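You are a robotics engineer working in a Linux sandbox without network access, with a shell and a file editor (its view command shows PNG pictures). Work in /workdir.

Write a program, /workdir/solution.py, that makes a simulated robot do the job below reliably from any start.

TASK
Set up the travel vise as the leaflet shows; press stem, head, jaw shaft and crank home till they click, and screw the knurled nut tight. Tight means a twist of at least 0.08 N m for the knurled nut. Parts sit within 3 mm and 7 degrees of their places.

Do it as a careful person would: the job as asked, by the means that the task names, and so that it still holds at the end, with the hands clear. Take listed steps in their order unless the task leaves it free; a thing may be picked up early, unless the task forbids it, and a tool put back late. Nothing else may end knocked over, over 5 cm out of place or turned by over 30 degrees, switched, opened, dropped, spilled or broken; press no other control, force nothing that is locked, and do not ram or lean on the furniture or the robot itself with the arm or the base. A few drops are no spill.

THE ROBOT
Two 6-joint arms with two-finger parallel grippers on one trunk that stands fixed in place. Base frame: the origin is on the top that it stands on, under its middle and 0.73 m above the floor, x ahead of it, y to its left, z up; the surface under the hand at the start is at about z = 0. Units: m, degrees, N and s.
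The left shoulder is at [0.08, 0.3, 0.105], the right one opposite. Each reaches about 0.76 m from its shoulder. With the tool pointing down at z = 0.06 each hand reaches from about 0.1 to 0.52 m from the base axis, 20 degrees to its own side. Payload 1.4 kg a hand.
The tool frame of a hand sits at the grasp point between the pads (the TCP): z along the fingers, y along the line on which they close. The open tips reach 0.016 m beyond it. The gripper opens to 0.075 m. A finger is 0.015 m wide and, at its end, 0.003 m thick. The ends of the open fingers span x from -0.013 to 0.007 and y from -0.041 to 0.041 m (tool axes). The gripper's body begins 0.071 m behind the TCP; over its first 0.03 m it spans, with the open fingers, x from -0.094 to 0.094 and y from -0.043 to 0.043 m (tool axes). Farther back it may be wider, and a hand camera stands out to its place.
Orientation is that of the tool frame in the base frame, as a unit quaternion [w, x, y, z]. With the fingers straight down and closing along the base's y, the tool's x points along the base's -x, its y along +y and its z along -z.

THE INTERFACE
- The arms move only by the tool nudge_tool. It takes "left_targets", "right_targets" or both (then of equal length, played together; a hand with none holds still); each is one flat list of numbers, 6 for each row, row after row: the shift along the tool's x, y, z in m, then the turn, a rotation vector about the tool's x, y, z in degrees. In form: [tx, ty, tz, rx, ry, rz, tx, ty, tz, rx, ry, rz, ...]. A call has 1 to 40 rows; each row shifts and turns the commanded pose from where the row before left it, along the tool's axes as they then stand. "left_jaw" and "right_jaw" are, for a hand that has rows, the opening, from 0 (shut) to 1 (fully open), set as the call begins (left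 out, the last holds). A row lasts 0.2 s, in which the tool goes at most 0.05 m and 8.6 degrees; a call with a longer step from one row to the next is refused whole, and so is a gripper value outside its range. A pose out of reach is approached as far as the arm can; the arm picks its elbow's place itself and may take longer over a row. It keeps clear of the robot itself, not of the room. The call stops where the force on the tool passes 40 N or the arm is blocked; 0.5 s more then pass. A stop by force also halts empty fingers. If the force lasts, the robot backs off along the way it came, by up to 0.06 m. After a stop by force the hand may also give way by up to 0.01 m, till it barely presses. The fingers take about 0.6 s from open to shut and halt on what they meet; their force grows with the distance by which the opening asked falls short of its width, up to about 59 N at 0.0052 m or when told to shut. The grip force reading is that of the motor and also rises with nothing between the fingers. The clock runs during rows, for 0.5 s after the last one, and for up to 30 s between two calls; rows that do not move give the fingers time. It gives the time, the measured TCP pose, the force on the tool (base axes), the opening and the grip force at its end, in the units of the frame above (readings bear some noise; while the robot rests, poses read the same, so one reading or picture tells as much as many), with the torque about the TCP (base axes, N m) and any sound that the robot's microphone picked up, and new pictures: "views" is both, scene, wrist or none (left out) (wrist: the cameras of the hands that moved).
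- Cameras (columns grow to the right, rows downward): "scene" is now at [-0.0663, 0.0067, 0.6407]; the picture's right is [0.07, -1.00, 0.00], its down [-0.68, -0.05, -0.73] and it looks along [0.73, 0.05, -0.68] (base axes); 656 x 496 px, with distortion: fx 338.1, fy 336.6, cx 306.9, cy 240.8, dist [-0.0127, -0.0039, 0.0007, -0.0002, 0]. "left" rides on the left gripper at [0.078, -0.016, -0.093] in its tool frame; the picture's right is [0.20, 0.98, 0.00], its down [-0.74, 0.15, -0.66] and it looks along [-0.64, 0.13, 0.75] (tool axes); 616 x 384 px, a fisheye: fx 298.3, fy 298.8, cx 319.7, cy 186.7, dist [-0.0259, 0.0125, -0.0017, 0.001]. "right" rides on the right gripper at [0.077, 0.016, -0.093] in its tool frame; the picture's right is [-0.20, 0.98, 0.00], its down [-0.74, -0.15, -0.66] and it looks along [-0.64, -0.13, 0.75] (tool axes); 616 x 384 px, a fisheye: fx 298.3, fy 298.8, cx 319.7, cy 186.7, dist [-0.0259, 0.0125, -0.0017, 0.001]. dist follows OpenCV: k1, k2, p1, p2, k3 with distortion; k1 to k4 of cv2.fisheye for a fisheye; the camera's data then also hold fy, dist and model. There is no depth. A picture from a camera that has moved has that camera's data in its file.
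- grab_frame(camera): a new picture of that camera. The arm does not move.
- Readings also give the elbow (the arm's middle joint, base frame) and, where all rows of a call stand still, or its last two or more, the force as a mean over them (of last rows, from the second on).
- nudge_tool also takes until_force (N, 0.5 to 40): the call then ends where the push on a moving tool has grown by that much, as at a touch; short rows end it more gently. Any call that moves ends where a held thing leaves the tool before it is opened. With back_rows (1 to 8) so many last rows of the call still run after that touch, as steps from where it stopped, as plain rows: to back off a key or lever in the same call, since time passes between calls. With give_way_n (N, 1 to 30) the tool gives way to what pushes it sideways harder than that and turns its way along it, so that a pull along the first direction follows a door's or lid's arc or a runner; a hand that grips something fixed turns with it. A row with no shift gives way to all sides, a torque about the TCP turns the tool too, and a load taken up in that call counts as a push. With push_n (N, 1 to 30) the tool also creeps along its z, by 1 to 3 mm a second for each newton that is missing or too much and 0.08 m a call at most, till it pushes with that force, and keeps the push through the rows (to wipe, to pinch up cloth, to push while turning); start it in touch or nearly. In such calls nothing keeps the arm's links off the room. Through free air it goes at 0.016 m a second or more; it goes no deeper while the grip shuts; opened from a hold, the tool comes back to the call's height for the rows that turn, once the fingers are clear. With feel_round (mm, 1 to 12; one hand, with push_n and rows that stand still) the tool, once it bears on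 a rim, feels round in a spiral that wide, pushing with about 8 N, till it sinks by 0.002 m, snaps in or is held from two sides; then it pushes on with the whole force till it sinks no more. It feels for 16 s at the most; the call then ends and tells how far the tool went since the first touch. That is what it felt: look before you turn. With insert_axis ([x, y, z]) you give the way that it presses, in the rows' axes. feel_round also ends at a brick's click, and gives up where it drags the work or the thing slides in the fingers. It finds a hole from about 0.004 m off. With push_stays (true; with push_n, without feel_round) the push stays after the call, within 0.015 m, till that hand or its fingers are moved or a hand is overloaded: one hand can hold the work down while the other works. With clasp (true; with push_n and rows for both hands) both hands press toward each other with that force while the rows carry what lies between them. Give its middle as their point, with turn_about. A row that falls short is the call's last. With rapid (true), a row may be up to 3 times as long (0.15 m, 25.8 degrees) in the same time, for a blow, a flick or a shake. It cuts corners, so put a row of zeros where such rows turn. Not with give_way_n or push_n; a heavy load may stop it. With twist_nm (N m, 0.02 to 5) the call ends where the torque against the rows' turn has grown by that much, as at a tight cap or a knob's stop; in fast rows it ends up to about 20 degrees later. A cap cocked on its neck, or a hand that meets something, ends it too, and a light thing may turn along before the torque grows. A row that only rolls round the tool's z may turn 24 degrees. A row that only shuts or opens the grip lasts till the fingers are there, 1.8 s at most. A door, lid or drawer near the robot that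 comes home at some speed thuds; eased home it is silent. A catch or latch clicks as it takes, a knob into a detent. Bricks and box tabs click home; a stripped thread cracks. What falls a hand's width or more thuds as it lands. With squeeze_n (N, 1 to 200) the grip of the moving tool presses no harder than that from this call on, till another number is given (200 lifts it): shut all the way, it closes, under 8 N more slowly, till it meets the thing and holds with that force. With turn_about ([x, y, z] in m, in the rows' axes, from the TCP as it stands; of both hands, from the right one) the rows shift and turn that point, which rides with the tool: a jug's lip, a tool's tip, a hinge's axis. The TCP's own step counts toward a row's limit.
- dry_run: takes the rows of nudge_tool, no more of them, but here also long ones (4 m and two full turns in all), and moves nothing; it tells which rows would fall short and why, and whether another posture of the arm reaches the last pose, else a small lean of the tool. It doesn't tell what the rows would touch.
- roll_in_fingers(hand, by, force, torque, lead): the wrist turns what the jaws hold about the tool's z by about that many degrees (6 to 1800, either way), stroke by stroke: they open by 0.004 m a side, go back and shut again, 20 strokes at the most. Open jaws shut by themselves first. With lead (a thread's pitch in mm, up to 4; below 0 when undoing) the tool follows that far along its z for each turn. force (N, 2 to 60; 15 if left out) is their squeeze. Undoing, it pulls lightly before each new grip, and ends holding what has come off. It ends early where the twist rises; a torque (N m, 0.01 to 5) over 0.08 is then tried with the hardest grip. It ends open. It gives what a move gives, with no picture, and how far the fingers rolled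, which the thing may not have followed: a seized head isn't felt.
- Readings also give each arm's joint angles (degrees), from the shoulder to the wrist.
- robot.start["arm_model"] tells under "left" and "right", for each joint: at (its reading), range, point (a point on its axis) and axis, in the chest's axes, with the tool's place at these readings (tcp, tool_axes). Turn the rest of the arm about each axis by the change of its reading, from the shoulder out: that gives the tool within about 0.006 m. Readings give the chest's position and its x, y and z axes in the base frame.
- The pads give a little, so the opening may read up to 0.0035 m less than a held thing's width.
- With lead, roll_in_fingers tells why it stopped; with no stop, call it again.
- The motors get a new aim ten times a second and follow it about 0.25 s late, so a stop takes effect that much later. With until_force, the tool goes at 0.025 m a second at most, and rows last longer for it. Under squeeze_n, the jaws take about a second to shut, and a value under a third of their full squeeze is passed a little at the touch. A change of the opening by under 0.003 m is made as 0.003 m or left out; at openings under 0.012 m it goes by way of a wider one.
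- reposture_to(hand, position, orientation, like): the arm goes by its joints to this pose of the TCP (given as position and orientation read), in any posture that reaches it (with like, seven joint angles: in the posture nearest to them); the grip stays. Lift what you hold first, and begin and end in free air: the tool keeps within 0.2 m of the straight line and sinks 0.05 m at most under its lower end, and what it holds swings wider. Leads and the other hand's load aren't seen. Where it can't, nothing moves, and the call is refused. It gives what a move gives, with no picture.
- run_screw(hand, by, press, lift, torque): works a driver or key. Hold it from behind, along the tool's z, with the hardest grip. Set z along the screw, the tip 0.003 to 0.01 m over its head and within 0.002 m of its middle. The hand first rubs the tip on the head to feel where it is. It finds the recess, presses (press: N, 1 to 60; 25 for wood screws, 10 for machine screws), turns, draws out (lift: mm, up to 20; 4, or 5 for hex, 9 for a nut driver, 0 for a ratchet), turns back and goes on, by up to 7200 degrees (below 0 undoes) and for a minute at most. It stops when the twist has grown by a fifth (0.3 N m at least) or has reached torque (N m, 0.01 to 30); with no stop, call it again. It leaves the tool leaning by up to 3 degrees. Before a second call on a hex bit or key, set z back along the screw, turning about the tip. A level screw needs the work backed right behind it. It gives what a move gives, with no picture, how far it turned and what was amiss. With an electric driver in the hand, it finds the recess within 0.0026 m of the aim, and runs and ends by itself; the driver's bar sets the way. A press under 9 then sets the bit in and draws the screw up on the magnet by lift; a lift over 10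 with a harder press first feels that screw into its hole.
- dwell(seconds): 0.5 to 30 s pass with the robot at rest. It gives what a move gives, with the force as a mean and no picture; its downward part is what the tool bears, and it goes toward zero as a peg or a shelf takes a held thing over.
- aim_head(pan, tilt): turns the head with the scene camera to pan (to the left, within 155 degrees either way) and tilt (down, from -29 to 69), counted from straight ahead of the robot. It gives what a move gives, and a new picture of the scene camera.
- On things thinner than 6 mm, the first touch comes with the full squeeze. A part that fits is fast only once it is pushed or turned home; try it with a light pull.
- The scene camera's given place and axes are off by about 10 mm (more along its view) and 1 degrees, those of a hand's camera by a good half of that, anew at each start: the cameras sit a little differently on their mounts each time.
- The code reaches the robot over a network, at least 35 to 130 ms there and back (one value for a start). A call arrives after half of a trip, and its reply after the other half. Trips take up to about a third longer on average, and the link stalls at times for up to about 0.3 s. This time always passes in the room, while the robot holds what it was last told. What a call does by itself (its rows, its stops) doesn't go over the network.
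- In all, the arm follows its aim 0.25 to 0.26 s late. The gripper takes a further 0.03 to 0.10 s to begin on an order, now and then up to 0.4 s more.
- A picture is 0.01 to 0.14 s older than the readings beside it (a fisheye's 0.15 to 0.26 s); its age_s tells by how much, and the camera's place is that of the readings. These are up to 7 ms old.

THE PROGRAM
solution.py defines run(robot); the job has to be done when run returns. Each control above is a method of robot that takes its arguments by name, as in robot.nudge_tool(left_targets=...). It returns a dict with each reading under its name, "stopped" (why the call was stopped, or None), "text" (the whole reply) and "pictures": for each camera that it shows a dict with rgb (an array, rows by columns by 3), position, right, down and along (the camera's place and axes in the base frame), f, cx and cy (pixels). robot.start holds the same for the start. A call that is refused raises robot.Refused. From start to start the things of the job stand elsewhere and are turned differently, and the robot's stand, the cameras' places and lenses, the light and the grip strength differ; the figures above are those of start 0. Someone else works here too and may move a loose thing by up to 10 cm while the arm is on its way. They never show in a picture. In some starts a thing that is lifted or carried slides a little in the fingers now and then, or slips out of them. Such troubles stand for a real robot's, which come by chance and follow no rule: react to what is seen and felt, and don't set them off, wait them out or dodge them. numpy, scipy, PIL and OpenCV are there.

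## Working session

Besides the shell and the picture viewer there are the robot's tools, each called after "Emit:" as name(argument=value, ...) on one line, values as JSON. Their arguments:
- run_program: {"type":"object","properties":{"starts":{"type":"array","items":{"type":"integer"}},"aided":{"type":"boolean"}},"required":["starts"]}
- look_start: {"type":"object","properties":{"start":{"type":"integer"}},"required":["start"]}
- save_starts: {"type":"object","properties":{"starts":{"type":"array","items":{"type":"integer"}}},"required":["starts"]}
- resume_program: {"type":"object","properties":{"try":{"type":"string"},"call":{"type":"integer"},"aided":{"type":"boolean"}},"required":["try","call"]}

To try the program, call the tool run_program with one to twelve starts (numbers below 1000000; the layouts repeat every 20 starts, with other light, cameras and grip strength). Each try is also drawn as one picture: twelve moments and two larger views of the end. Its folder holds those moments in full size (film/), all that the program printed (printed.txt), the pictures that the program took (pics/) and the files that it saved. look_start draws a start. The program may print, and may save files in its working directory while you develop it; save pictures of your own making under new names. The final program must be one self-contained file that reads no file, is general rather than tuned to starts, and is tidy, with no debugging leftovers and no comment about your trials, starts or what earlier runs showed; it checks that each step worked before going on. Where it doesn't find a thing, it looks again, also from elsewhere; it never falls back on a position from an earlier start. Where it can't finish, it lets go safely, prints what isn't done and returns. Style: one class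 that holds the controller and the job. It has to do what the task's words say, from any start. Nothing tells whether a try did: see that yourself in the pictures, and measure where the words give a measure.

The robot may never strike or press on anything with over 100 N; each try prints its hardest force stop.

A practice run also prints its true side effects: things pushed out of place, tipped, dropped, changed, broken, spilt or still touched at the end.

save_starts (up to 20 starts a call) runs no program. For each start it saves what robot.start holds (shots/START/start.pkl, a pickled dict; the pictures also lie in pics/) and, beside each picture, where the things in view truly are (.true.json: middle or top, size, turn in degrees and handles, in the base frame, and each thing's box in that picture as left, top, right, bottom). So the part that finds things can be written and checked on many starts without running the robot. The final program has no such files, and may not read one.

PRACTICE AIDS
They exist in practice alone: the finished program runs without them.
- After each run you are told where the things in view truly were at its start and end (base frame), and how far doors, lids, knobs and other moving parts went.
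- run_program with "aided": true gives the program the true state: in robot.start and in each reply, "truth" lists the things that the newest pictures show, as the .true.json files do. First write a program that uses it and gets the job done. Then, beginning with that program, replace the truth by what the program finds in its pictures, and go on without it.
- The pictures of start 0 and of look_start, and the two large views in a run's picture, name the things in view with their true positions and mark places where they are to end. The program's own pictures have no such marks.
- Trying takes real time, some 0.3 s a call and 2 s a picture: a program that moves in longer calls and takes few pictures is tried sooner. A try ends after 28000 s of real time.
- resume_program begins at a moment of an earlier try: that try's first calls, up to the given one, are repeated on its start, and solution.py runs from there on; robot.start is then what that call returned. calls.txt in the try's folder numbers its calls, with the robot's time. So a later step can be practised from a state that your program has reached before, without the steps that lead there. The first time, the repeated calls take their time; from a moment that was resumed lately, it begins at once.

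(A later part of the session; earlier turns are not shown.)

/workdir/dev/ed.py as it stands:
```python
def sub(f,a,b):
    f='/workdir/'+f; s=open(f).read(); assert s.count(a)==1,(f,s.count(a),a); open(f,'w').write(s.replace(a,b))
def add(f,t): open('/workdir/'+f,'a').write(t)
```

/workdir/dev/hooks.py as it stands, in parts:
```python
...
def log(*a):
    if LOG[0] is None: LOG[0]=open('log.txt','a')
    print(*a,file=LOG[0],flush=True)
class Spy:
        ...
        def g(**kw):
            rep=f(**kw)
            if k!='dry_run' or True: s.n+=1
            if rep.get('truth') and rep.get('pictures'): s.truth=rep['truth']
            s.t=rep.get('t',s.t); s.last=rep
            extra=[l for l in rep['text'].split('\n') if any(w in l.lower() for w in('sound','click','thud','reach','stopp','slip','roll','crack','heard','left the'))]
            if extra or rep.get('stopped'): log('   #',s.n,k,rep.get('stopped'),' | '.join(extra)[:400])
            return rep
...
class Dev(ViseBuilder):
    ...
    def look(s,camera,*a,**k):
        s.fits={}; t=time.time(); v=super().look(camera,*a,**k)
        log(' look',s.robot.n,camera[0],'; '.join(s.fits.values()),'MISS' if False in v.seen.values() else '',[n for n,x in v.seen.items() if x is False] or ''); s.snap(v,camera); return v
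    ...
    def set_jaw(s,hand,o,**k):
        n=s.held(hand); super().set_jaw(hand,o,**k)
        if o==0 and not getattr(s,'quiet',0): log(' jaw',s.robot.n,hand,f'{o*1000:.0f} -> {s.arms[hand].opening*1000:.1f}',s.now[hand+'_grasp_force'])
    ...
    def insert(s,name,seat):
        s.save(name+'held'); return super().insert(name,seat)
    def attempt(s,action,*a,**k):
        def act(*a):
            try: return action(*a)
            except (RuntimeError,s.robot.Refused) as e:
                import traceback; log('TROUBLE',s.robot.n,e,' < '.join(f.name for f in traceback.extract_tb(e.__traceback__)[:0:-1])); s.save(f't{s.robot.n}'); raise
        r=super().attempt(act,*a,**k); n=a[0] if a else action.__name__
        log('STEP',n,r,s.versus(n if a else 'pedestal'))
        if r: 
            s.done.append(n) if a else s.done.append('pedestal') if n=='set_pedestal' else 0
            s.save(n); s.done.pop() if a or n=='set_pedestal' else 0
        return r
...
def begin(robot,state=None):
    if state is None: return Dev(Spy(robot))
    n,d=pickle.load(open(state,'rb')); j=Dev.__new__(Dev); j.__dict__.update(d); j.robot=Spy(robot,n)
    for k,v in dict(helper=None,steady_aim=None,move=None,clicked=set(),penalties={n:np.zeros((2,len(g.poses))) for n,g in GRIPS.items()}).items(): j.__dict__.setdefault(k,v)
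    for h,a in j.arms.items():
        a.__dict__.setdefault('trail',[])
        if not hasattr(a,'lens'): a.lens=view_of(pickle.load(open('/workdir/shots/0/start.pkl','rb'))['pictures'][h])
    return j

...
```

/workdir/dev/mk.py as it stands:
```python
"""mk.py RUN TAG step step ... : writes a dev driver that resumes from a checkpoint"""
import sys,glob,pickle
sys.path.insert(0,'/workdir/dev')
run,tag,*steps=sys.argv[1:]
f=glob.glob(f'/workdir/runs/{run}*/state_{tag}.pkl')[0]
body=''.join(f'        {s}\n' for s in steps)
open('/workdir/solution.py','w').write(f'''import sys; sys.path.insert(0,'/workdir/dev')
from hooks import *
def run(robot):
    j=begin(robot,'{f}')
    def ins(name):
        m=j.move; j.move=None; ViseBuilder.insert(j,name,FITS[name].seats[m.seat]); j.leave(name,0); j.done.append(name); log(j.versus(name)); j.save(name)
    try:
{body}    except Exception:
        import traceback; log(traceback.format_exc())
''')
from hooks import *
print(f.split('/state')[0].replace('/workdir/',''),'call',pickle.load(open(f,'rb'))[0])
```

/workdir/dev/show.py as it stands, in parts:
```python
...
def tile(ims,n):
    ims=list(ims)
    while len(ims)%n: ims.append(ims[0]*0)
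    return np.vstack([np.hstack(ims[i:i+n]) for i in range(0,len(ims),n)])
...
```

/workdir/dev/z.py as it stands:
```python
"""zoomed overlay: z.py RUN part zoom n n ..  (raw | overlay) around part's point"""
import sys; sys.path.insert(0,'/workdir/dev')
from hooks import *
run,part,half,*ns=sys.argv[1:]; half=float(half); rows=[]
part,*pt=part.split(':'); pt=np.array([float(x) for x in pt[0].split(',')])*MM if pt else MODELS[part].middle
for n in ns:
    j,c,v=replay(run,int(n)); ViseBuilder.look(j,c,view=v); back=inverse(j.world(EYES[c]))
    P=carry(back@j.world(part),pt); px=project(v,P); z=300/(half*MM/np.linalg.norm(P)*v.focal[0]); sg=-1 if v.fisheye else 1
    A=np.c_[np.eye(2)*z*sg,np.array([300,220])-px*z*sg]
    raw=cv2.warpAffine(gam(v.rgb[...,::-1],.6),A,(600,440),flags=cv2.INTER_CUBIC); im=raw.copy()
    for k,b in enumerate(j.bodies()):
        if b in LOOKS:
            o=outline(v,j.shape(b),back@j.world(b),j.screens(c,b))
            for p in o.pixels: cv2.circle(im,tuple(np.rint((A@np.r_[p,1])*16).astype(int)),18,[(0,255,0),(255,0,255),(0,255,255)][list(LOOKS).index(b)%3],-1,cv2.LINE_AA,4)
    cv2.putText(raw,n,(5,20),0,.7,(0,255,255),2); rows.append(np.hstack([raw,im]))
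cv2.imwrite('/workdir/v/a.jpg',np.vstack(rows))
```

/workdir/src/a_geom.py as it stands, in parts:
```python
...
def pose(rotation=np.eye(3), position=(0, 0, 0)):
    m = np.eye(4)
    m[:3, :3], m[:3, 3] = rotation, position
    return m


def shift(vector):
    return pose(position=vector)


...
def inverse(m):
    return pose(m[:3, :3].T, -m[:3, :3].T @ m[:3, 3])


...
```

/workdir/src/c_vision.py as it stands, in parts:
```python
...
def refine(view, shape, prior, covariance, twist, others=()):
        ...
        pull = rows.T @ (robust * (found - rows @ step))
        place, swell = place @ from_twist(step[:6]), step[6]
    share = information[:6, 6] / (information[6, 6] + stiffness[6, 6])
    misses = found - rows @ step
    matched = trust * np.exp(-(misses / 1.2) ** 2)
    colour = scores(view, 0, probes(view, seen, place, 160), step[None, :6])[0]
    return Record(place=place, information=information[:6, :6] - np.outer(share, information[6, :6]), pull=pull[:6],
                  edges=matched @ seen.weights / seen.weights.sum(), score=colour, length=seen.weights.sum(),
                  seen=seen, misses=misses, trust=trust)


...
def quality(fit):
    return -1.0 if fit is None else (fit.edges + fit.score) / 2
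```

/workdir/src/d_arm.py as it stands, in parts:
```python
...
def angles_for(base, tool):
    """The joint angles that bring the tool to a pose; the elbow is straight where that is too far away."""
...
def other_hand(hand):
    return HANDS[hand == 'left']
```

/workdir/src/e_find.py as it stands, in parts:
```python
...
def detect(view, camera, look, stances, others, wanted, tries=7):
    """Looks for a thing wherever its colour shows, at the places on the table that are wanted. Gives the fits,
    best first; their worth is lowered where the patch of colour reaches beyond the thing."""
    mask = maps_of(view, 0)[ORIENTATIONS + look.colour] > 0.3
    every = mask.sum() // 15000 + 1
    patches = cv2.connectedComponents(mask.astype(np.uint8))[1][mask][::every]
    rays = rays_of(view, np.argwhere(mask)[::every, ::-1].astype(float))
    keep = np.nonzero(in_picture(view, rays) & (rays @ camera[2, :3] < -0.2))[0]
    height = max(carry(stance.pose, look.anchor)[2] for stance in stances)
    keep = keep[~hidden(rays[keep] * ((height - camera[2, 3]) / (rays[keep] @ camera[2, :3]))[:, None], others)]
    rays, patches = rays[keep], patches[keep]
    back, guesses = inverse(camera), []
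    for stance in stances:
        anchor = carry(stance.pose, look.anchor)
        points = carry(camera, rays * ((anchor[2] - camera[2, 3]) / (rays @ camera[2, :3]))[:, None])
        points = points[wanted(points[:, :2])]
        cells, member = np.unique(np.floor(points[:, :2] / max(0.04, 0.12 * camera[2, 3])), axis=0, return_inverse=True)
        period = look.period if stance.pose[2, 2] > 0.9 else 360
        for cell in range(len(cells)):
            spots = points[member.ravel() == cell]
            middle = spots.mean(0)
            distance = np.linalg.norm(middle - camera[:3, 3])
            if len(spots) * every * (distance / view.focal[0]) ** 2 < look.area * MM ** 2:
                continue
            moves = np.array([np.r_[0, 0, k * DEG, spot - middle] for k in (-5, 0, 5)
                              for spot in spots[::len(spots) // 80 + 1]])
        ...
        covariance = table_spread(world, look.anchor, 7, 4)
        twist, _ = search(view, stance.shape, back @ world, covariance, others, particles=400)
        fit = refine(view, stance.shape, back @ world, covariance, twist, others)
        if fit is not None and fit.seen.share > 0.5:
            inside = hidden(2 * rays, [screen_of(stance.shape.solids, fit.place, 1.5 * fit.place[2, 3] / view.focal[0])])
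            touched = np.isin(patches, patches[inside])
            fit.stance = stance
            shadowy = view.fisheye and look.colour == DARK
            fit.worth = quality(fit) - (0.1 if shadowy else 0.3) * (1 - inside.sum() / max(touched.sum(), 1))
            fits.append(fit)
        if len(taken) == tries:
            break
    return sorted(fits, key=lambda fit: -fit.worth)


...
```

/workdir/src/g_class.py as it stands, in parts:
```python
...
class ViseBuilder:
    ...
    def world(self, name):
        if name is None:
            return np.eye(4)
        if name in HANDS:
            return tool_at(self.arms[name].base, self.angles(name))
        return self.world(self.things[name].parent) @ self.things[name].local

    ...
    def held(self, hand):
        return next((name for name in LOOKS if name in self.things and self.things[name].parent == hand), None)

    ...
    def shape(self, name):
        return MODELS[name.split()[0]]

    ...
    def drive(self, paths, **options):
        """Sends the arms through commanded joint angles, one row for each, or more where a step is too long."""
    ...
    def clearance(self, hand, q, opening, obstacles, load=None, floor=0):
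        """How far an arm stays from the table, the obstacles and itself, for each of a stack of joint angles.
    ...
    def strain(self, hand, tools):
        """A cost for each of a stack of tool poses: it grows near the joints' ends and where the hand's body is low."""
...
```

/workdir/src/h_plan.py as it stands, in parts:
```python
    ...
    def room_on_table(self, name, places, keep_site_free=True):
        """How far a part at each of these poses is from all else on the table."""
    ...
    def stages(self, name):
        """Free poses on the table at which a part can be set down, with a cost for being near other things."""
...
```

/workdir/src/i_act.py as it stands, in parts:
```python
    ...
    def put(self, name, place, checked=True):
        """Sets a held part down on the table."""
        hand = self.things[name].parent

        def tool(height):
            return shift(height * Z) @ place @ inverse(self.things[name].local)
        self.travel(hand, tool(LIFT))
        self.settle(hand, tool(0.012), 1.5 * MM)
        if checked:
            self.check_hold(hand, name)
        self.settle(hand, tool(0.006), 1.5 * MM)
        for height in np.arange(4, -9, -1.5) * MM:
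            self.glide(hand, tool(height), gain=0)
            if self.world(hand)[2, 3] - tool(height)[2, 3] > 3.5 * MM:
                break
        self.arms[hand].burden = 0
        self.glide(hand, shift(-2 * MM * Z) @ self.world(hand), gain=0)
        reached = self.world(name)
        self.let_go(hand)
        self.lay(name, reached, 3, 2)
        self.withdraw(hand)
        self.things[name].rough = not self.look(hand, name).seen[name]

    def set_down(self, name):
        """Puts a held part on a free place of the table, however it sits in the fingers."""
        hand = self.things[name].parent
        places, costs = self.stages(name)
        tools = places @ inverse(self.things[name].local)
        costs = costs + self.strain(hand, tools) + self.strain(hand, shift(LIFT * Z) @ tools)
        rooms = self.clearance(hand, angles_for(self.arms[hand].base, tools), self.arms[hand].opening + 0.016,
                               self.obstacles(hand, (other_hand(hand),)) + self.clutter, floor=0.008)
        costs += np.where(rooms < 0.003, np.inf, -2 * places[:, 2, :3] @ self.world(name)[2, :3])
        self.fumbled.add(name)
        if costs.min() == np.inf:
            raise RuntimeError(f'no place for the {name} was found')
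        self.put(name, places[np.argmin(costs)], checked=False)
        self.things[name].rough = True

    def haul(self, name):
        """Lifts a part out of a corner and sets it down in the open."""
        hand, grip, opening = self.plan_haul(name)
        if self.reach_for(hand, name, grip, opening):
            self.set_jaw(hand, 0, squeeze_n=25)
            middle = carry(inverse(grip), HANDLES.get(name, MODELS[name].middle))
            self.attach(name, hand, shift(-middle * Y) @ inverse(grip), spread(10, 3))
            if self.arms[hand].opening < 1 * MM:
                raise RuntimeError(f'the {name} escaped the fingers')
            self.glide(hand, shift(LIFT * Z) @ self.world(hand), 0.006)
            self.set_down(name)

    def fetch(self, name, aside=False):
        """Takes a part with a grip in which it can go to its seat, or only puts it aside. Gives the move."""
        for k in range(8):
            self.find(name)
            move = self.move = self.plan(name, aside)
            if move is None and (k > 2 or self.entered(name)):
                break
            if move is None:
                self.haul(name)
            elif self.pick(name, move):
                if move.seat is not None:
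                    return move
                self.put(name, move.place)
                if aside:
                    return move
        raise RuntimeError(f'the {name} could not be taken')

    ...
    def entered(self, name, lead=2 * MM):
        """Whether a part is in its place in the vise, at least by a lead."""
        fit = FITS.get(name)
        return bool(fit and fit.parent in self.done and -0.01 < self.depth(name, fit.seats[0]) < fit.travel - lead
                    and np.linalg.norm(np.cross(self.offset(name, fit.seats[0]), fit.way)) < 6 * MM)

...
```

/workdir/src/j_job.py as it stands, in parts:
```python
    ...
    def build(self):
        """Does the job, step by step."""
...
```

```bash
cd /workdir/dev; python - <<'E'
from ed import *
s=open('/workdir/src/i_act.py').read()
a=s.index('    def set_down'); b=s.index('    def haul')
s=s[:a]+'''    def set_down(self, name, overturn=False):
        """Puts a held part on a free place of the table, however it sits in the fingers. To overturn it, it is let go
        where it leans toward another of its sides."""
        self.fumbled.add(name)
        hand, (places, costs) = self.things[name].parent, self.stages(name)
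        alike = places[:, 2, :3] @ self.world(name)[2, :3]
        costs = costs + (np.where(alike > 0.9, np.inf, 0) if overturn else -2 * alike)
        if overturn:
            leans = self.random.uniform(-35, 35, (10 * len(places), 3)) * [1, 1, 0]
            places, costs = np.tile(places, (10, 1, 1)), np.tile(costs, 10) + np.linalg.norm(leans, axis=1) / 10
            places[:, :3, :3] = Rotation.from_rotvec(leans * DEG).as_matrix() @ places[:, :3, :3]
            places[:, 2, 3] = 0.008 - (places[:, 2, :3] @ HULLS[name].T).min(1)
        tools = places @ inverse(self.things[name].local)
        costs += self.strain(hand, tools) + self.strain(hand, shift(LIFT * Z) @ tools)
        obstacles = self.obstacles(hand, (other_hand(hand),)) + self.clutter
        for k in np.argsort(costs)[:np.isfinite(costs).sum()]:
            q = angles_for(self.arms[hand].base, tools[k:k + 1])
            if self.clearance(hand, q, self.arms[hand].opening + 0.016, obstacles, floor=0.008) > 0.003:
                return self.put(name, places[k], checked=False)
        if not overturn:
            raise RuntimeError(f'no place for the {name} was found')
        self.set_down(name)

'''+s[b:]
s=s.replace('''        self.things[name].rough = not self.look(hand, name).seen[name]
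''','''        self.things[name].rough = name in self.fumbled or not self.look(hand, name).seen[name]
''')
s=s.replace('''    def haul(self, name):
        """Lifts a part out of a corner and sets it down in the open."""
''','''    def haul(self, name):
        """Lifts a part out of a corner and sets it down in the open, or on another side if it lay there already."""
        overturn = name in self.fumbled and self.room_on_table(name, self.world(name)[None], False) > 0.012
''')
s=s.replace('''            self.set_down(name)

    def fetch''','''            self.set_down(name, overturn)

    def fetch''')
s=s.replace("if move is None and (k > 2 or self.entered(name)):","if move is None and (k > 4 or self.entered(name)):")
open('/workdir/src/i_act.py','w').write(s)
sub('dev/hooks.py','''    def attempt(s,action''','''    drops={}
    def follow(s,hand,path,opening):
        n=s.held(hand)
        if s.drops.get(n):
            f=s.drops[n].pop(0); k=min(int(f*(len(path)-1)),len(path)-2); t=f*(len(path)-1)-k
            super().follow(hand,path[:k+1]+[path[k]+t*(path[k+1]-path[k])],opening); log('TROUBLE forced drop',n,np.round(s.world(n)[:3,3]*1000))
            s.drive({hand:[s.arms[hand].aim,s.arms[hand].aim]},**{hand+'_jaw':1.0}); s.set_jaw(hand,0); raise RuntimeError('dropped')
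        super().follow(hand,path,opening)
    def attempt(s,action''')
E
python mk.py 046_start1 t123 "j.go_on()"; python z.py 045 nut:0,0,7 20 761 765 768
```

```text
runs/046_start1 call 123Traceback (most recent call last):
  File "/workdir/dev/z.py", line 7, in <module>
    j,c,v=replay(run,int(n)); ViseBuilder.look(j,c,view=v); back=inverse(j.world(EYES[c]))
          ~~~~~~^^^^^^^^^^^^
  File "/workdir/dev/hooks.py", line 142, in replay
    f=glob.glob(f'/workdir/runs/{run}*/state_p{n:03d}.pkl')[0]; os.chdir('/workdir/v'); LOG[0]=sys.stdout
      ~~~~~~~~~~~~~~~~~~~~~~~~~~~~~~~~~~~~~~~~~~~~~~~~~~~~~^^^
IndexError: list index out of range
```

View /workdir/v/a.jpg

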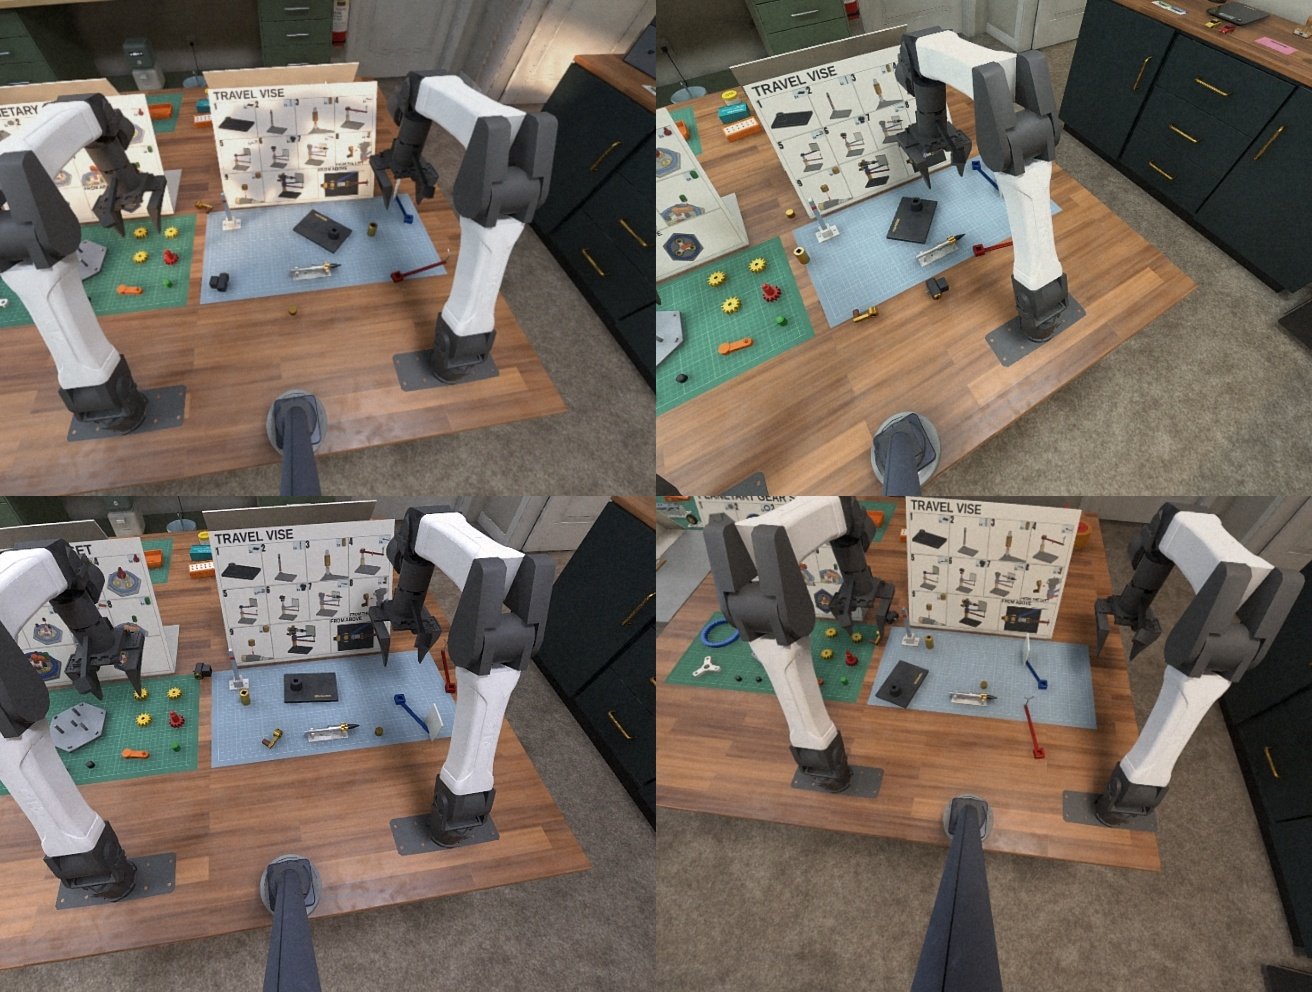

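```bash
cd /workdir/dev; python - <<'E'
from ed import *
sub('dev/hooks.py',"    for h,a in j.arms.items():\n        a.__dict__","    if any(p.shape[1]!=len(GRIPS[n].poses) for n,p in j.penalties.items()): j.penalties={n:np.zeros((2,len(g.poses))) for n,g in GRIPS.items()}; j.move=None\n    for h,a in j.arms.items():\n        a.__dict__")
E
rm -f ../v/a.jpg; ls ../runs/045_start0/state_p7[6-8]*; python z.py 045 nut:0,0,7 20 761 $(ls ../runs/045_start0/state_p7[67]* | sed 's/.*_p//;s/.pkl//' | sed -n '2,3p')
```

```text
../runs/045_start0/state_p761.pkl
../runs/045_start0/state_p765.pkl
../runs/045_start0/state_p767.pkl
../runs/045_start0/state_p777.pkl
../runs/045_start0/state_p785.pkl
../runs/045_start0/state_p786.pkl
```

View /workdir/v/a.jpg

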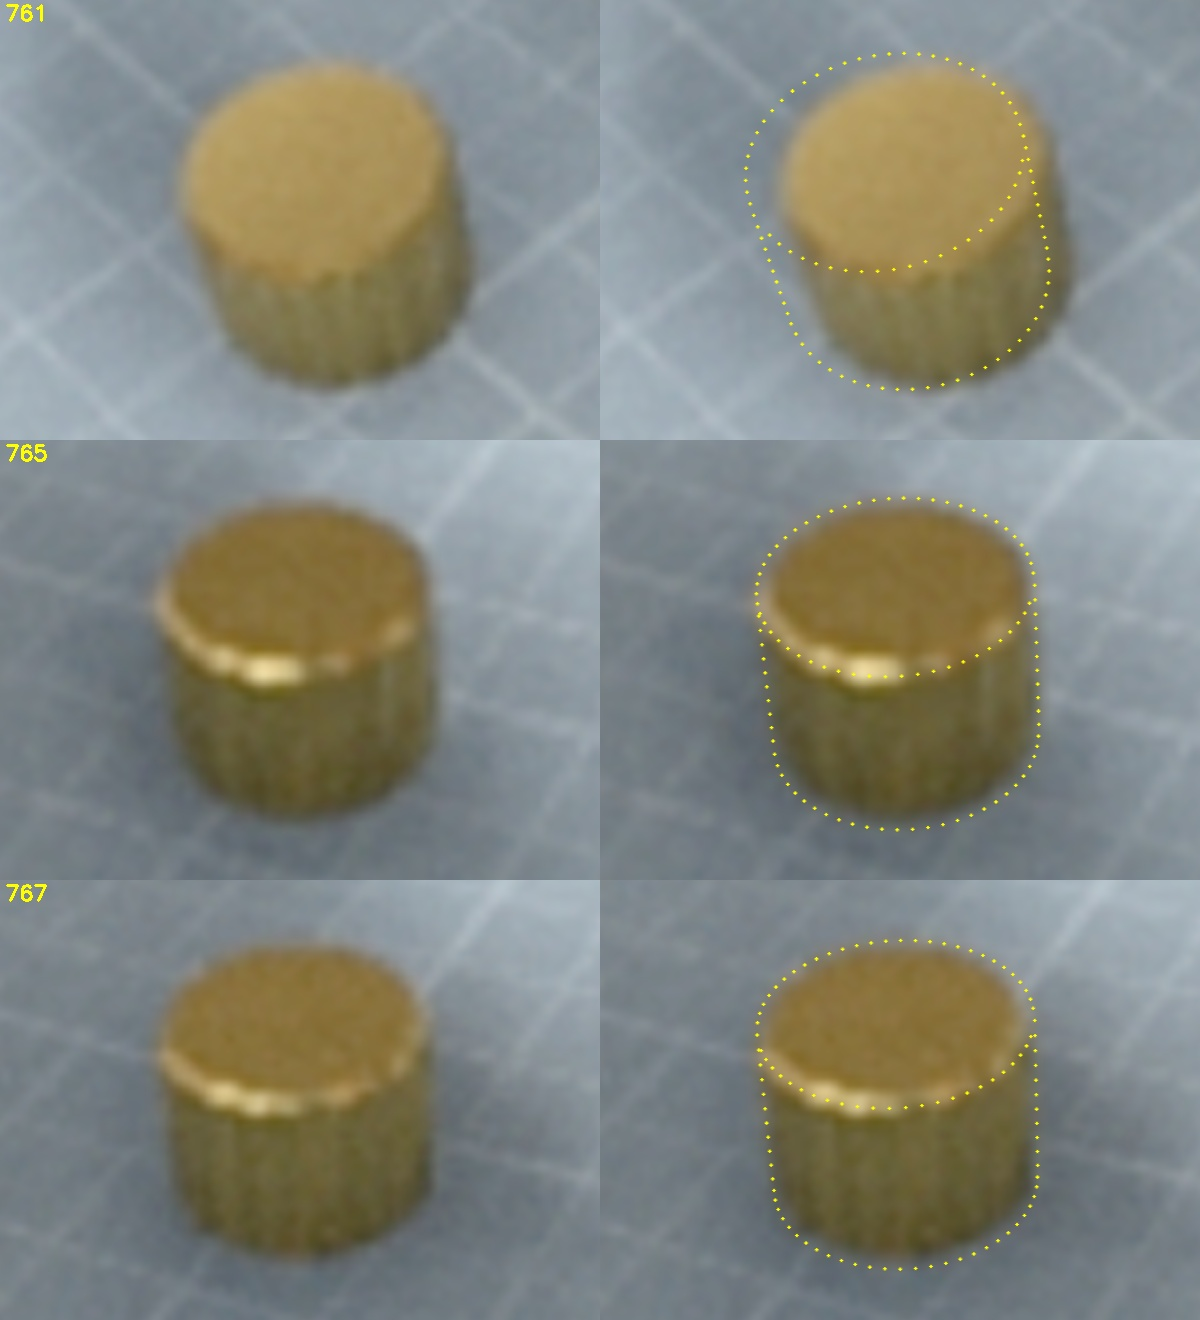

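```bash
cd /workdir/dev; python - <<'E'
from ed import *
sub('src/c_vision.py','''                  seen=seen, misses=misses, trust=trust)''','''                  holes=matched @ (seen.weights * (shape.kinds[seen.index] == 2)) / seen.weights.sum(), seen=seen)''')
sub('src/e_find.py','''            fit.worth = quality(fit) - (0.1 if shadowy else 0.3) * (1 - inside.sum() / max(touched.sum(), 1))
''','''            beyond = 1 - inside.sum() / max(touched.sum(), 1)
            fit.worth = quality(fit) + 0.25 * fit.holes - (0.1 if shadowy else 0.3) * beyond
''')
sub('src/e_find.py','''best first; their worth is lowered where the patch of colour reaches beyond the thing."""''','''best first; their worth is raised where holes show, and lowered where the colour reaches beyond the thing."""''')
sub('src/e_find.py','period = look.period if stance.pose[2, 2] > 0.9 else 360','period = look.period if abs(stance.pose[2, 2]) > 0.9 else 360')
E
grep -n "misses\|\.trust" ../src/*.py | grep -v c_vision
cat > drop.sh <<'E'
#!/bin/bash
# drop.sh "{start:{'part':[fraction,...]}}"
cat > /workdir/solution.py <<F
import sys; sys.path.insert(0,'/workdir/dev')
from hooks import *
def run(robot):
    j=begin(robot); j.drops=$1.get(int(os.getcwd().split('start')[-1]),{})
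    try: j.build()
    except Exception:
        import traceback; log(traceback.format_exc())
F
E
bash drop.sh "{2:{'stem':[.6],'head':[.5]},3:{'sleeve':[.7],'shaft':[.6]},4:{'rest':[.9,.8],'crank':[.7]},5:{'screen':[.7],'nut':[.6,.8]},6:{'nut':[.7],'crank':[.5,.9]}}"; (sleep 420; free -m; uptime; ps aux --sort=-rss | head -8 | cut -c1-150) > /tmp/mem.txt 2>&1 &
```

```text
(no output)
```

Emit:
run_program(starts=[2,3,4,5,6,32], aided=true)

```text
start 2: the program ran to its end; ended at 1200 s after 886 calls; force stops 0; side effects: none; picture: runs/047_start2/film.png
truly, at the start (base frame, m): vise pedestal middle [0.393, -0.033, 0.016], turned -35.0 degrees; brass sleeve middle [0.391, 0.251, 0.018], turned 13.0 degrees; bobbin rest middle [0.338, -0.212, 0.023], turned -55.0 degrees; sight screen middle [0.135, 0.04, 0.033], turned -113.0 degrees; square stem middle [0.435, 0.22, 0.06], turned -90.0 degrees; vise head middle [0.336, 0.147, 0.011], turned -147.0 degrees; jaw shaft middle [0.255, 0.02, 0.024], turned 90.0 degrees; rotary crank middle [0.225, 0.168, 0.008], turned -1.0 degrees; knurled nut middle [0.415, 0.14, 0.007], turned -155.0 degrees; sun gear middle [0.34, 0.365, 0.021], turned -80.0 degrees; planet gear middle [0.425, 0.375, 0.006], turned -67.0 degrees; crank knob middle [0.268, 0.362, 0.01], turned -90.0 degrees; planet gear middle [0.355, 0.44, 0.006], turned -44.0 degrees; planet gear middle [0.435, 0.455, 0.006], turned -90.0 degrees; crank arm middle [0.264, 0.447, 0.009], turned -102.0 degrees; pin cap middle [0.253, 0.54, 0.006], turned -90.0 degrees
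truly, at the end (base frame, m): vise pedestal middle [0.186, -0.098, 0.016], turned -74.0 degrees; brass sleeve middle [0.177, -0.064, 0.05], turned 15.0 degrees; bobbin rest middle [0.194, -0.126, 0.089], turned -75.0 degrees; sight screen middle [0.211, -0.113, 0.113], turned -75.0 degrees; vise head middle [0.177, -0.064, 0.129], turned -74.0 degrees; jaw shaft middle [0.186, -0.095, 0.134], turned 16.0 degrees; rotary crank middle [0.171, 0.222, 0.008], turned -63.0 degrees; knurled nut middle [0.415, 0.14, 0.007], turned -155.0 degrees; crank knob middle [0.268, 0.362, 0.01], turned -90.0 degrees; crank arm middle [0.264, 0.447, 0.009], turned -102.0 degrees; sun gear middle [0.34, 0.365, 0.021], turned -80.0 degrees; planet gear middle [0.355, 0.44, 0.006], turned -44.0 degrees; pin cap middle [0.253, 0.54, 0.006], turned -90.0 degrees; planet gear middle [0.425, 0.375, 0.006], turned -67.0 degrees; planet gear middle [0.435, 0.455, 0.006], turned -90.0 degrees; pin cap middle [0.249, 0.595, 0.006], turned -90.0 degrees
the pedestal is in place
trouble: dropped
trouble: stopped in row 3 (left hand): the arm was blocked; the commanded pose is now the measured one
trouble: stopped in row 3 (left hand): the arm was blocked; the commanded pose is now the measured one
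the stem is in place
the sleeve is in place
the rest is in place
the screen is in place
trouble: dropped
trouble: stopped in row 34 (right hand): the held thing left the tool; the commanded pose is now the measured one
the head is in place
the shaft is in place
trouble: stopped in row 1 (left hand): the held thing left the tool; the commanded pose is now the measured one
trouble: stopped in row 1 (left hand): the arm was blocked (hand on the robot's body); the commanded pose is now the measured one
trouble: the right arm found no clear way
trouble: the right arm found no clear way
trouble: a pose was out of reach
trouble: the right arm found no clear way
not done: crank, nut

start 3: the program ran to its end; ended at 440 s after 337 calls; force stops 0; side effects: tv sleeve is still touched; picture: runs/047_start3/film.png
truly, at the start (base frame, m): vise pedestal middle [0.185, -0.028, 0.016], turned -113.0 degrees; brass sleeve middle [0.499, -0.01, 0.018], turned -8.0 degrees; bobbin rest middle [0.264, -0.191, 0.023], turned -32.0 degrees; sight screen middle [0.432, -0.277, 0.033], turned 17.0 degrees; square stem middle [0.485, 0.17, 0.06], turned -90.0 degrees; vise head middle [0.375, -0.047, 0.011], turned -46.0 degrees; jaw shaft middle [0.305, -0.03, 0.024], turned 90.0 degrees; rotary crank middle [0.359, 0.174, 0.008], turned -30.0 degrees; knurled nut middle [0.198, 0.198, 0.007], turned 132.0 degrees; sun gear middle [0.39, 0.315, 0.021], turned -80.0 degrees; crank knob middle [0.318, 0.312, 0.01], turned -90.0 degrees; planet gear middle [0.475, 0.325, 0.006], turned -67.0 degrees; planet gear middle [0.405, 0.39, 0.006], turned -44.0 degrees; crank arm middle [0.314, 0.397, 0.009], turned -102.0 degrees; planet gear middle [0.485, 0.405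, 0.006], turned -90.0 degrees; pin cap middle [0.303, 0.49, 0.006], turned -90.0 degrees
truly, at the end (base frame, m): vise pedestal middle [0.184, -0.092, 0.016], turned -75.0 degrees; brass sleeve middle [0.489, 0.003, 0.029], turned -33.0 degrees; bobbin rest middle [0.262, 0.145, 0.023], turned -92.0 degrees; sight screen middle [0.432, -0.277, 0.033], turned 17.0 degrees; square stem middle [0.175, -0.058, 0.066], turned -165.0 degrees; vise head middle [0.375, -0.047, 0.011], turned -46.0 degrees; jaw shaft middle [0.305, -0.03, 0.024], turned 90.0 degrees; rotary crank middle [0.359, 0.174, 0.008], turned -30.0 degrees; knurled nut middle [0.198, 0.198, 0.007], turned 132.0 degrees; travel vise leaflet middle [0.634, -0.009, 0.133], turned -88.0 degrees; planet gear middle [0.475, 0.325, 0.006], turned -67.0 degrees; sun gear middle [0.39, 0.315, 0.021], turned -80.0 degrees; crank knob middle [0.318, 0.312, 0.01], turned -90.0 degrees; carton leaflet middle [0.851, -0.01, 0.133], turned 90.0 degrees; planet gear middle [0.405, 0.39, 0.006], turned -44.0 degrees; planet gear middle [0.485, 0.405, 0.006], turned -90.0 degrees
the pedestal is in place
trouble: stopped in row 3 (left hand): the arm was blocked; the commanded pose is now the measured one
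trouble: stopped in row 3 (left hand): the arm was blocked; the commanded pose is now the measured one
the stem is in place
trouble: dropped
trouble: a pose was out of reach
trouble: no place for the sleeve was found
trouble: no place for the sleeve was found
trouble: no place for the sleeve was found
trouble: no place for the sleeve was found
trouble: no place for the sleeve was found
trouble: no place for the sleeve was found
trouble: no place for the sleeve was found
not done: sleeve, rest, screen, head, shaft, crank, nut

start 4: the program ran to its end; ended at 1564 s after 1071 calls; force stops 0; side effects: none; picture: runs/047_start4/film.png
truly, at the start (base frame, m): vise pedestal middle [0.193, 0.167, 0.016], turned 31.0 degrees; brass sleeve middle [0.453, 0.081, 0.018], turned 71.0 degrees; bobbin rest middle [0.186, -0.026, 0.023], turned 47.0 degrees; sight screen middle [0.436, -0.209, 0.033], turned -83.0 degrees; square stem middle [0.485, 0.22, 0.06], turned -90.0 degrees; vise head middle [0.463, 0.003, 0.011], turned -110.0 degrees; jaw shaft middle [0.305, 0.02, 0.024], turned 90.0 degrees; rotary crank middle [0.261, 0.328, 0.008], turned -99.0 degrees; knurled nut middle [0.365, -0.056, 0.007], turned 91.0 degrees; sun gear middle [0.39, 0.365, 0.021], turned -80.0 degrees; crank knob middle [0.318, 0.362, 0.01], turned -90.0 degrees; planet gear middle [0.475, 0.375, 0.006], turned -67.0 degrees; planet gear middle [0.405, 0.44, 0.006], turned -44.0 degrees; crank arm middle [0.314, 0.447, 0.009], turned -102.0 degrees; planet gear middle [0.485, 0.455, 0.006], turned -90.0 degrees; pin cap middle [0.303, 0.54, 0.006], turned -90.0 degrees
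truly, at the end (base frame, m): vise pedestal middle [0.184, -0.095, 0.016], turned -74.0 degrees; brass sleeve middle [0.175, -0.062, 0.05], turned 16.0 degrees; bobbin rest middle [0.193, -0.123, 0.089], turned -74.0 degrees; sight screen middle [0.209, -0.111, 0.113], turned -74.0 degrees; square stem middle [0.175, -0.062, 0.066], turned -164.0 degrees; vise head middle [0.175, -0.062, 0.129], turned -75.0 degrees; jaw shaft middle [0.183, -0.093, 0.134], turned 44.0 degrees; rotary crank middle [0.21, 0.197, 0.012], turned -90.0 degrees; knurled nut middle [0.365, -0.056, 0.007], turned 91.0 degrees; crank knob middle [0.318, 0.362, 0.01], turned -90.0 degrees; crank arm middle [0.314, 0.447, 0.009], turned -102.0 degrees; sun gear middle [0.39, 0.365, 0.021], turned -80.0 degrees; pin cap middle [0.303, 0.54, 0.006], turned -90.0 degrees; planet gear middle [0.405, 0.44, 0.006], turned -44.0 degrees; planet gear middle [0.475, 0.375, 0.006], turned -67.0 degrees; planet gear middle [0.485, 0.455, 0.006], turned -90.0 degrees
trouble: dropped
the pedestal is in place
the stem is in place
the sleeve is in place
trouble: dropped
trouble: a pose was out of reach
the rest is in place
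the screen is in place
the head is in place
the shaft is in place
trouble: dropped
trouble: a pose was out of reach
trouble: a pose was out of reach
trouble: a pose was out of reach
trouble: a pose was out of reach
trouble: a pose was out of reach
not done: crank, nut

start 5: the program ran to its end; ended at 995 s after 585 calls; force stops 0; side effects: none; picture: runs/047_start5/film.png
truly, at the start (base frame, m): vise pedestal middle [0.433, -0.068, 0.016], turned 78.0 degrees; brass sleeve middle [0.462, 0.052, 0.018], turned 66.0 degrees; bobbin rest middle [0.201, -0.099, 0.023], turned -94.0 degrees; sight screen middle [0.386, -0.276, 0.033], turned 68.0 degrees; square stem middle [0.485, 0.12, 0.06], turned -90.0 degrees; vise head middle [0.359, 0.189, 0.011], turned -136.0 degrees; jaw shaft middle [0.305, -0.08, 0.024], turned 90.0 degrees; rotary crank middle [0.329, 0.066, 0.008], turned 112.0 degrees; knurled nut middle [0.222, 0.012, 0.007], turned -79.0 degrees; sun gear middle [0.39, 0.265, 0.021], turned -80.0 degrees; planet gear middle [0.405, 0.34, 0.006], turned -44.0 degrees; crank knob middle [0.318, 0.262, 0.01], turned -90.0 degrees; planet gear middle [0.475, 0.275, 0.006], turned -67.0 degrees; crank arm middle [0.314, 0.347, 0.009], turned -102.0 degrees; planet gear middle [0.485, 0.355, 0.006], turned -90.0 degrees; pin cap middle [0.303, 0.44, 0.006], turned -90.0 degrees
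truly, at the end (base frame, m): vise pedestal middle [0.194, -0.097, 0.016], turned -75.0 degrees; brass sleeve middle [0.185, -0.063, 0.05], turned 15.0 degrees; bobbin rest middle [0.201, -0.125, 0.089], turned -75.0 degrees; sight screen middle [0.285, -0.204, 0.023], turned 136.0 degrees; square stem middle [0.185, -0.063, 0.066], turned -165.0 degrees; vise head middle [0.359, 0.189, 0.011], turned -136.0 degrees; jaw shaft middle [0.305, -0.08, 0.024], turned 90.0 degrees; rotary crank middle [0.329, 0.066, 0.008], turned 112.0 degrees; knurled nut middle [0.215, 0.186, 0.009], turned -3.0 degrees; pin cap middle [0.303, 0.44, 0.006], turned -90.0 degrees; crank arm middle [0.314, 0.347, 0.009], turned -102.0 degrees; pin cap middle [0.299, 0.495, 0.006], turned -90.0 degrees; crank knob middle [0.318, 0.262, 0.01], turned -90.0 degrees; planet gear middle [0.405, 0.34, 0.006], turned -44.0 degrees; sun gear middle [0.39, 0.265, 0.021], turned -80.0 degrees; gear base middle [0.41, 0.49, 0.018], turned -90.0 degrees
trouble: dropped
trouble: stopped in row 8 (left hand): the held thing left the tool; the commanded pose is now the measured one
the pedestal is in place
the stem is in place
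the sleeve is in place
trouble: the right arm found no clear way
the rest is in place
trouble: dropped
trouble: the screen could not be taken
trouble: the screen could not be taken
trouble: the screen could not be taken
trouble: the screen could not be taken
trouble: the screen could not be taken
not done: screen, head, shaft, crank, nut

start 6: the program ran to its end; ended at 1379 s after 1061 calls; force stops 0; side effects: none; picture: runs/047_start6/film.png
truly, at the start (base frame, m): vise pedestal middle [0.416, -0.072, 0.016], turned 96.0 degrees; brass sleeve middle [0.266, 0.072, 0.018], turned -66.0 degrees; bobbin rest middle [0.399, -0.241, 0.023], turned 132.0 degrees; sight screen middle [0.153, -0.041, 0.033], turned -40.0 degrees; square stem middle [0.485, 0.17, 0.06], turned -90.0 degrees; vise head middle [0.27, 0.23, 0.011], turned -92.0 degrees; jaw shaft middle [0.305, -0.03, 0.024], turned 90.0 degrees; rotary crank middle [0.382, 0.083, 0.008], turned -15.0 degrees; knurled nut middle [0.292, -0.13, 0.007], turned -90.0 degrees; sun gear middle [0.39, 0.315, 0.021], turned -80.0 degrees; crank knob middle [0.318, 0.312, 0.01], turned -90.0 degrees; planet gear middle [0.475, 0.325, 0.006], turned -67.0 degrees; planet gear middle [0.405, 0.39, 0.006], turned -44.0 degrees; crank arm middle [0.314, 0.397, 0.009], turned -102.0 degrees; planet gear middle [0.485, 0.405, 0.006], turned -90.0 degrees; pin cap middle [0.303, 0.49, 0.006], turned -90.0 degrees
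truly, at the end (base frame, m): vise pedestal middle [0.188, -0.087, 0.016], turned -75.0 degrees; brass sleeve middle [0.179, -0.053, 0.05], turned 14.0 degrees; bobbin rest middle [0.196, -0.115, 0.089], turned -75.0 degrees; sight screen middle [0.213, -0.103, 0.113], turned -75.0 degrees; square stem middle [0.179, -0.053, 0.066], turned -165.0 degrees; vise head middle [0.179, -0.054, 0.129], turned -76.0 degrees; jaw shaft middle [0.187, -0.085, 0.133], turned 20.0 degrees; rotary crank middle [0.169, 0.149, 0.012], turned -120.0 degrees; knurled nut middle [0.292, -0.13, 0.007], turned -90.0 degrees; crank arm middle [0.314, 0.397, 0.009], turned -102.0 degrees; crank knob middle [0.318, 0.312, 0.01], turned -90.0 degrees; pin cap middle [0.303, 0.49, 0.006], turned -90.0 degrees; sun gear middle [0.39, 0.315, 0.021], turned -80.0 degrees; planet gear middle [0.405, 0.39, 0.006], turned -44.0 degrees; pin cap middle [0.299, 0.545, 0.006], turned -90.0 degrees; gear base middle [0.41, 0.54, 0.018], turned -90.0 degrees
the pedestal is in place
trouble: stopped in row 3 (left hand): the arm was blocked; the commanded pose is now the measured one
trouble: stopped in row 3 (left hand): the arm was blocked; the commanded pose is now the measured one
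the stem is in place
the sleeve is in place
the rest is in place
the screen is in place
the head is in place
the shaft is in place
trouble: dropped
trouble: dropped
trouble: a pose was out of reach
trouble: a pose was out of reach
trouble: a pose was out of reach
trouble: a pose was out of reach
not done: crank, nut

start 32: the program ran to its end; ended at 1263 s after 932 calls; force stops 0; side effects: none; picture: runs/047_start32/film.png
truly, at the start (base frame, m): vise pedestal middle [0.419, -0.216, 0.016], turned 138.0 degrees; brass sleeve middle [0.44, 0.035, 0.018], turned -139.0 degrees; bobbin rest middle [0.245, -0.36, 0.023], turned -105.0 degrees; sight screen middle [0.443, -0.441, 0.033], turned 156.0 degrees; square stem middle [0.485, -0.03, 0.06], turned -90.0 degrees; vise head middle [0.226, -0.173, 0.011], turned 175.0 degrees; jaw shaft middle [0.305, -0.23, 0.024], turned 90.0 degrees; rotary crank middle [0.252, -0.031, 0.008], turned 78.0 degrees; knurled nut middle [0.586, 0.026, 0.007], turned -75.0 degrees; gear base middle [0.41, 0.34, 0.018], turned -90.0 degrees; pin cap middle [0.303, 0.29, 0.006], turned -90.0 degrees; planet gear middle [0.405, 0.19, 0.006], turned -44.0 degrees; pin cap middle [0.299, 0.345, 0.006], turned -90.0 degrees; planet gear middle [0.485, 0.205, 0.006], turned -90.0 degrees; crank arm middle [0.314, 0.197, 0.009], turned -102.0 degrees; sun gear middle [0.39, 0.115, 0.021], turned -80.0 degrees
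truly, at the end (base frame, m): vise pedestal middle [0.192, -0.093, 0.016], turned -76.0 degrees; brass sleeve middle [0.184, -0.059, 0.05], turned -167.0 degrees; bobbin rest middle [0.2, -0.121, 0.089], turned -76.0 degrees; sight screen middle [0.216, -0.109, 0.113], turned -76.0 degrees; square stem middle [0.184, -0.059, 0.066], turned -166.0 degrees; vise head middle [0.184, -0.059, 0.129], turned -77.0 degrees; jaw shaft middle [0.191, -0.09, 0.134], turned -78.0 degrees; rotary crank middle [0.224, 0.197, 0.012], turned -120.0 degrees; knurled nut middle [0.586, 0.026, 0.007], turned -75.0 degrees; pin cap middle [0.299, 0.345, 0.006], turned -90.0 degrees; pin cap middle [0.303, 0.29, 0.006], turned -90.0 degrees; planet carrier middle [0.328, 0.508, 0.004], turned -65.0 degrees; gear base middle [0.41, 0.34, 0.018], turned -90.0 degrees; crank arm middle [0.314, 0.197, 0.009], turned -102.0 degrees; ring gear middle [0.45, 0.53, 0.006], turned -76.0 degrees; planet gear middle [0.405, 0.19, 0.006], turned -44.0 degrees
the pedestal is in place
the stem is in place
the sleeve is in place
trouble: stopped in row 4 (right hand): the held thing left the tool; the commanded pose is now the measured one
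the rest is in place
trouble: the screen does not sit in its place
the screen is in place
the head is in place
the shaft is in place
trouble: a pose was out of reach
trouble: stopped in row 6 (left hand): the held thing left the tool; the commanded pose is now the measured one
trouble: a pose was out of reach
trouble: a pose was out of reach
trouble: a pose was out of reach
trouble: a pose was out of reach
not done: crank, nut
```

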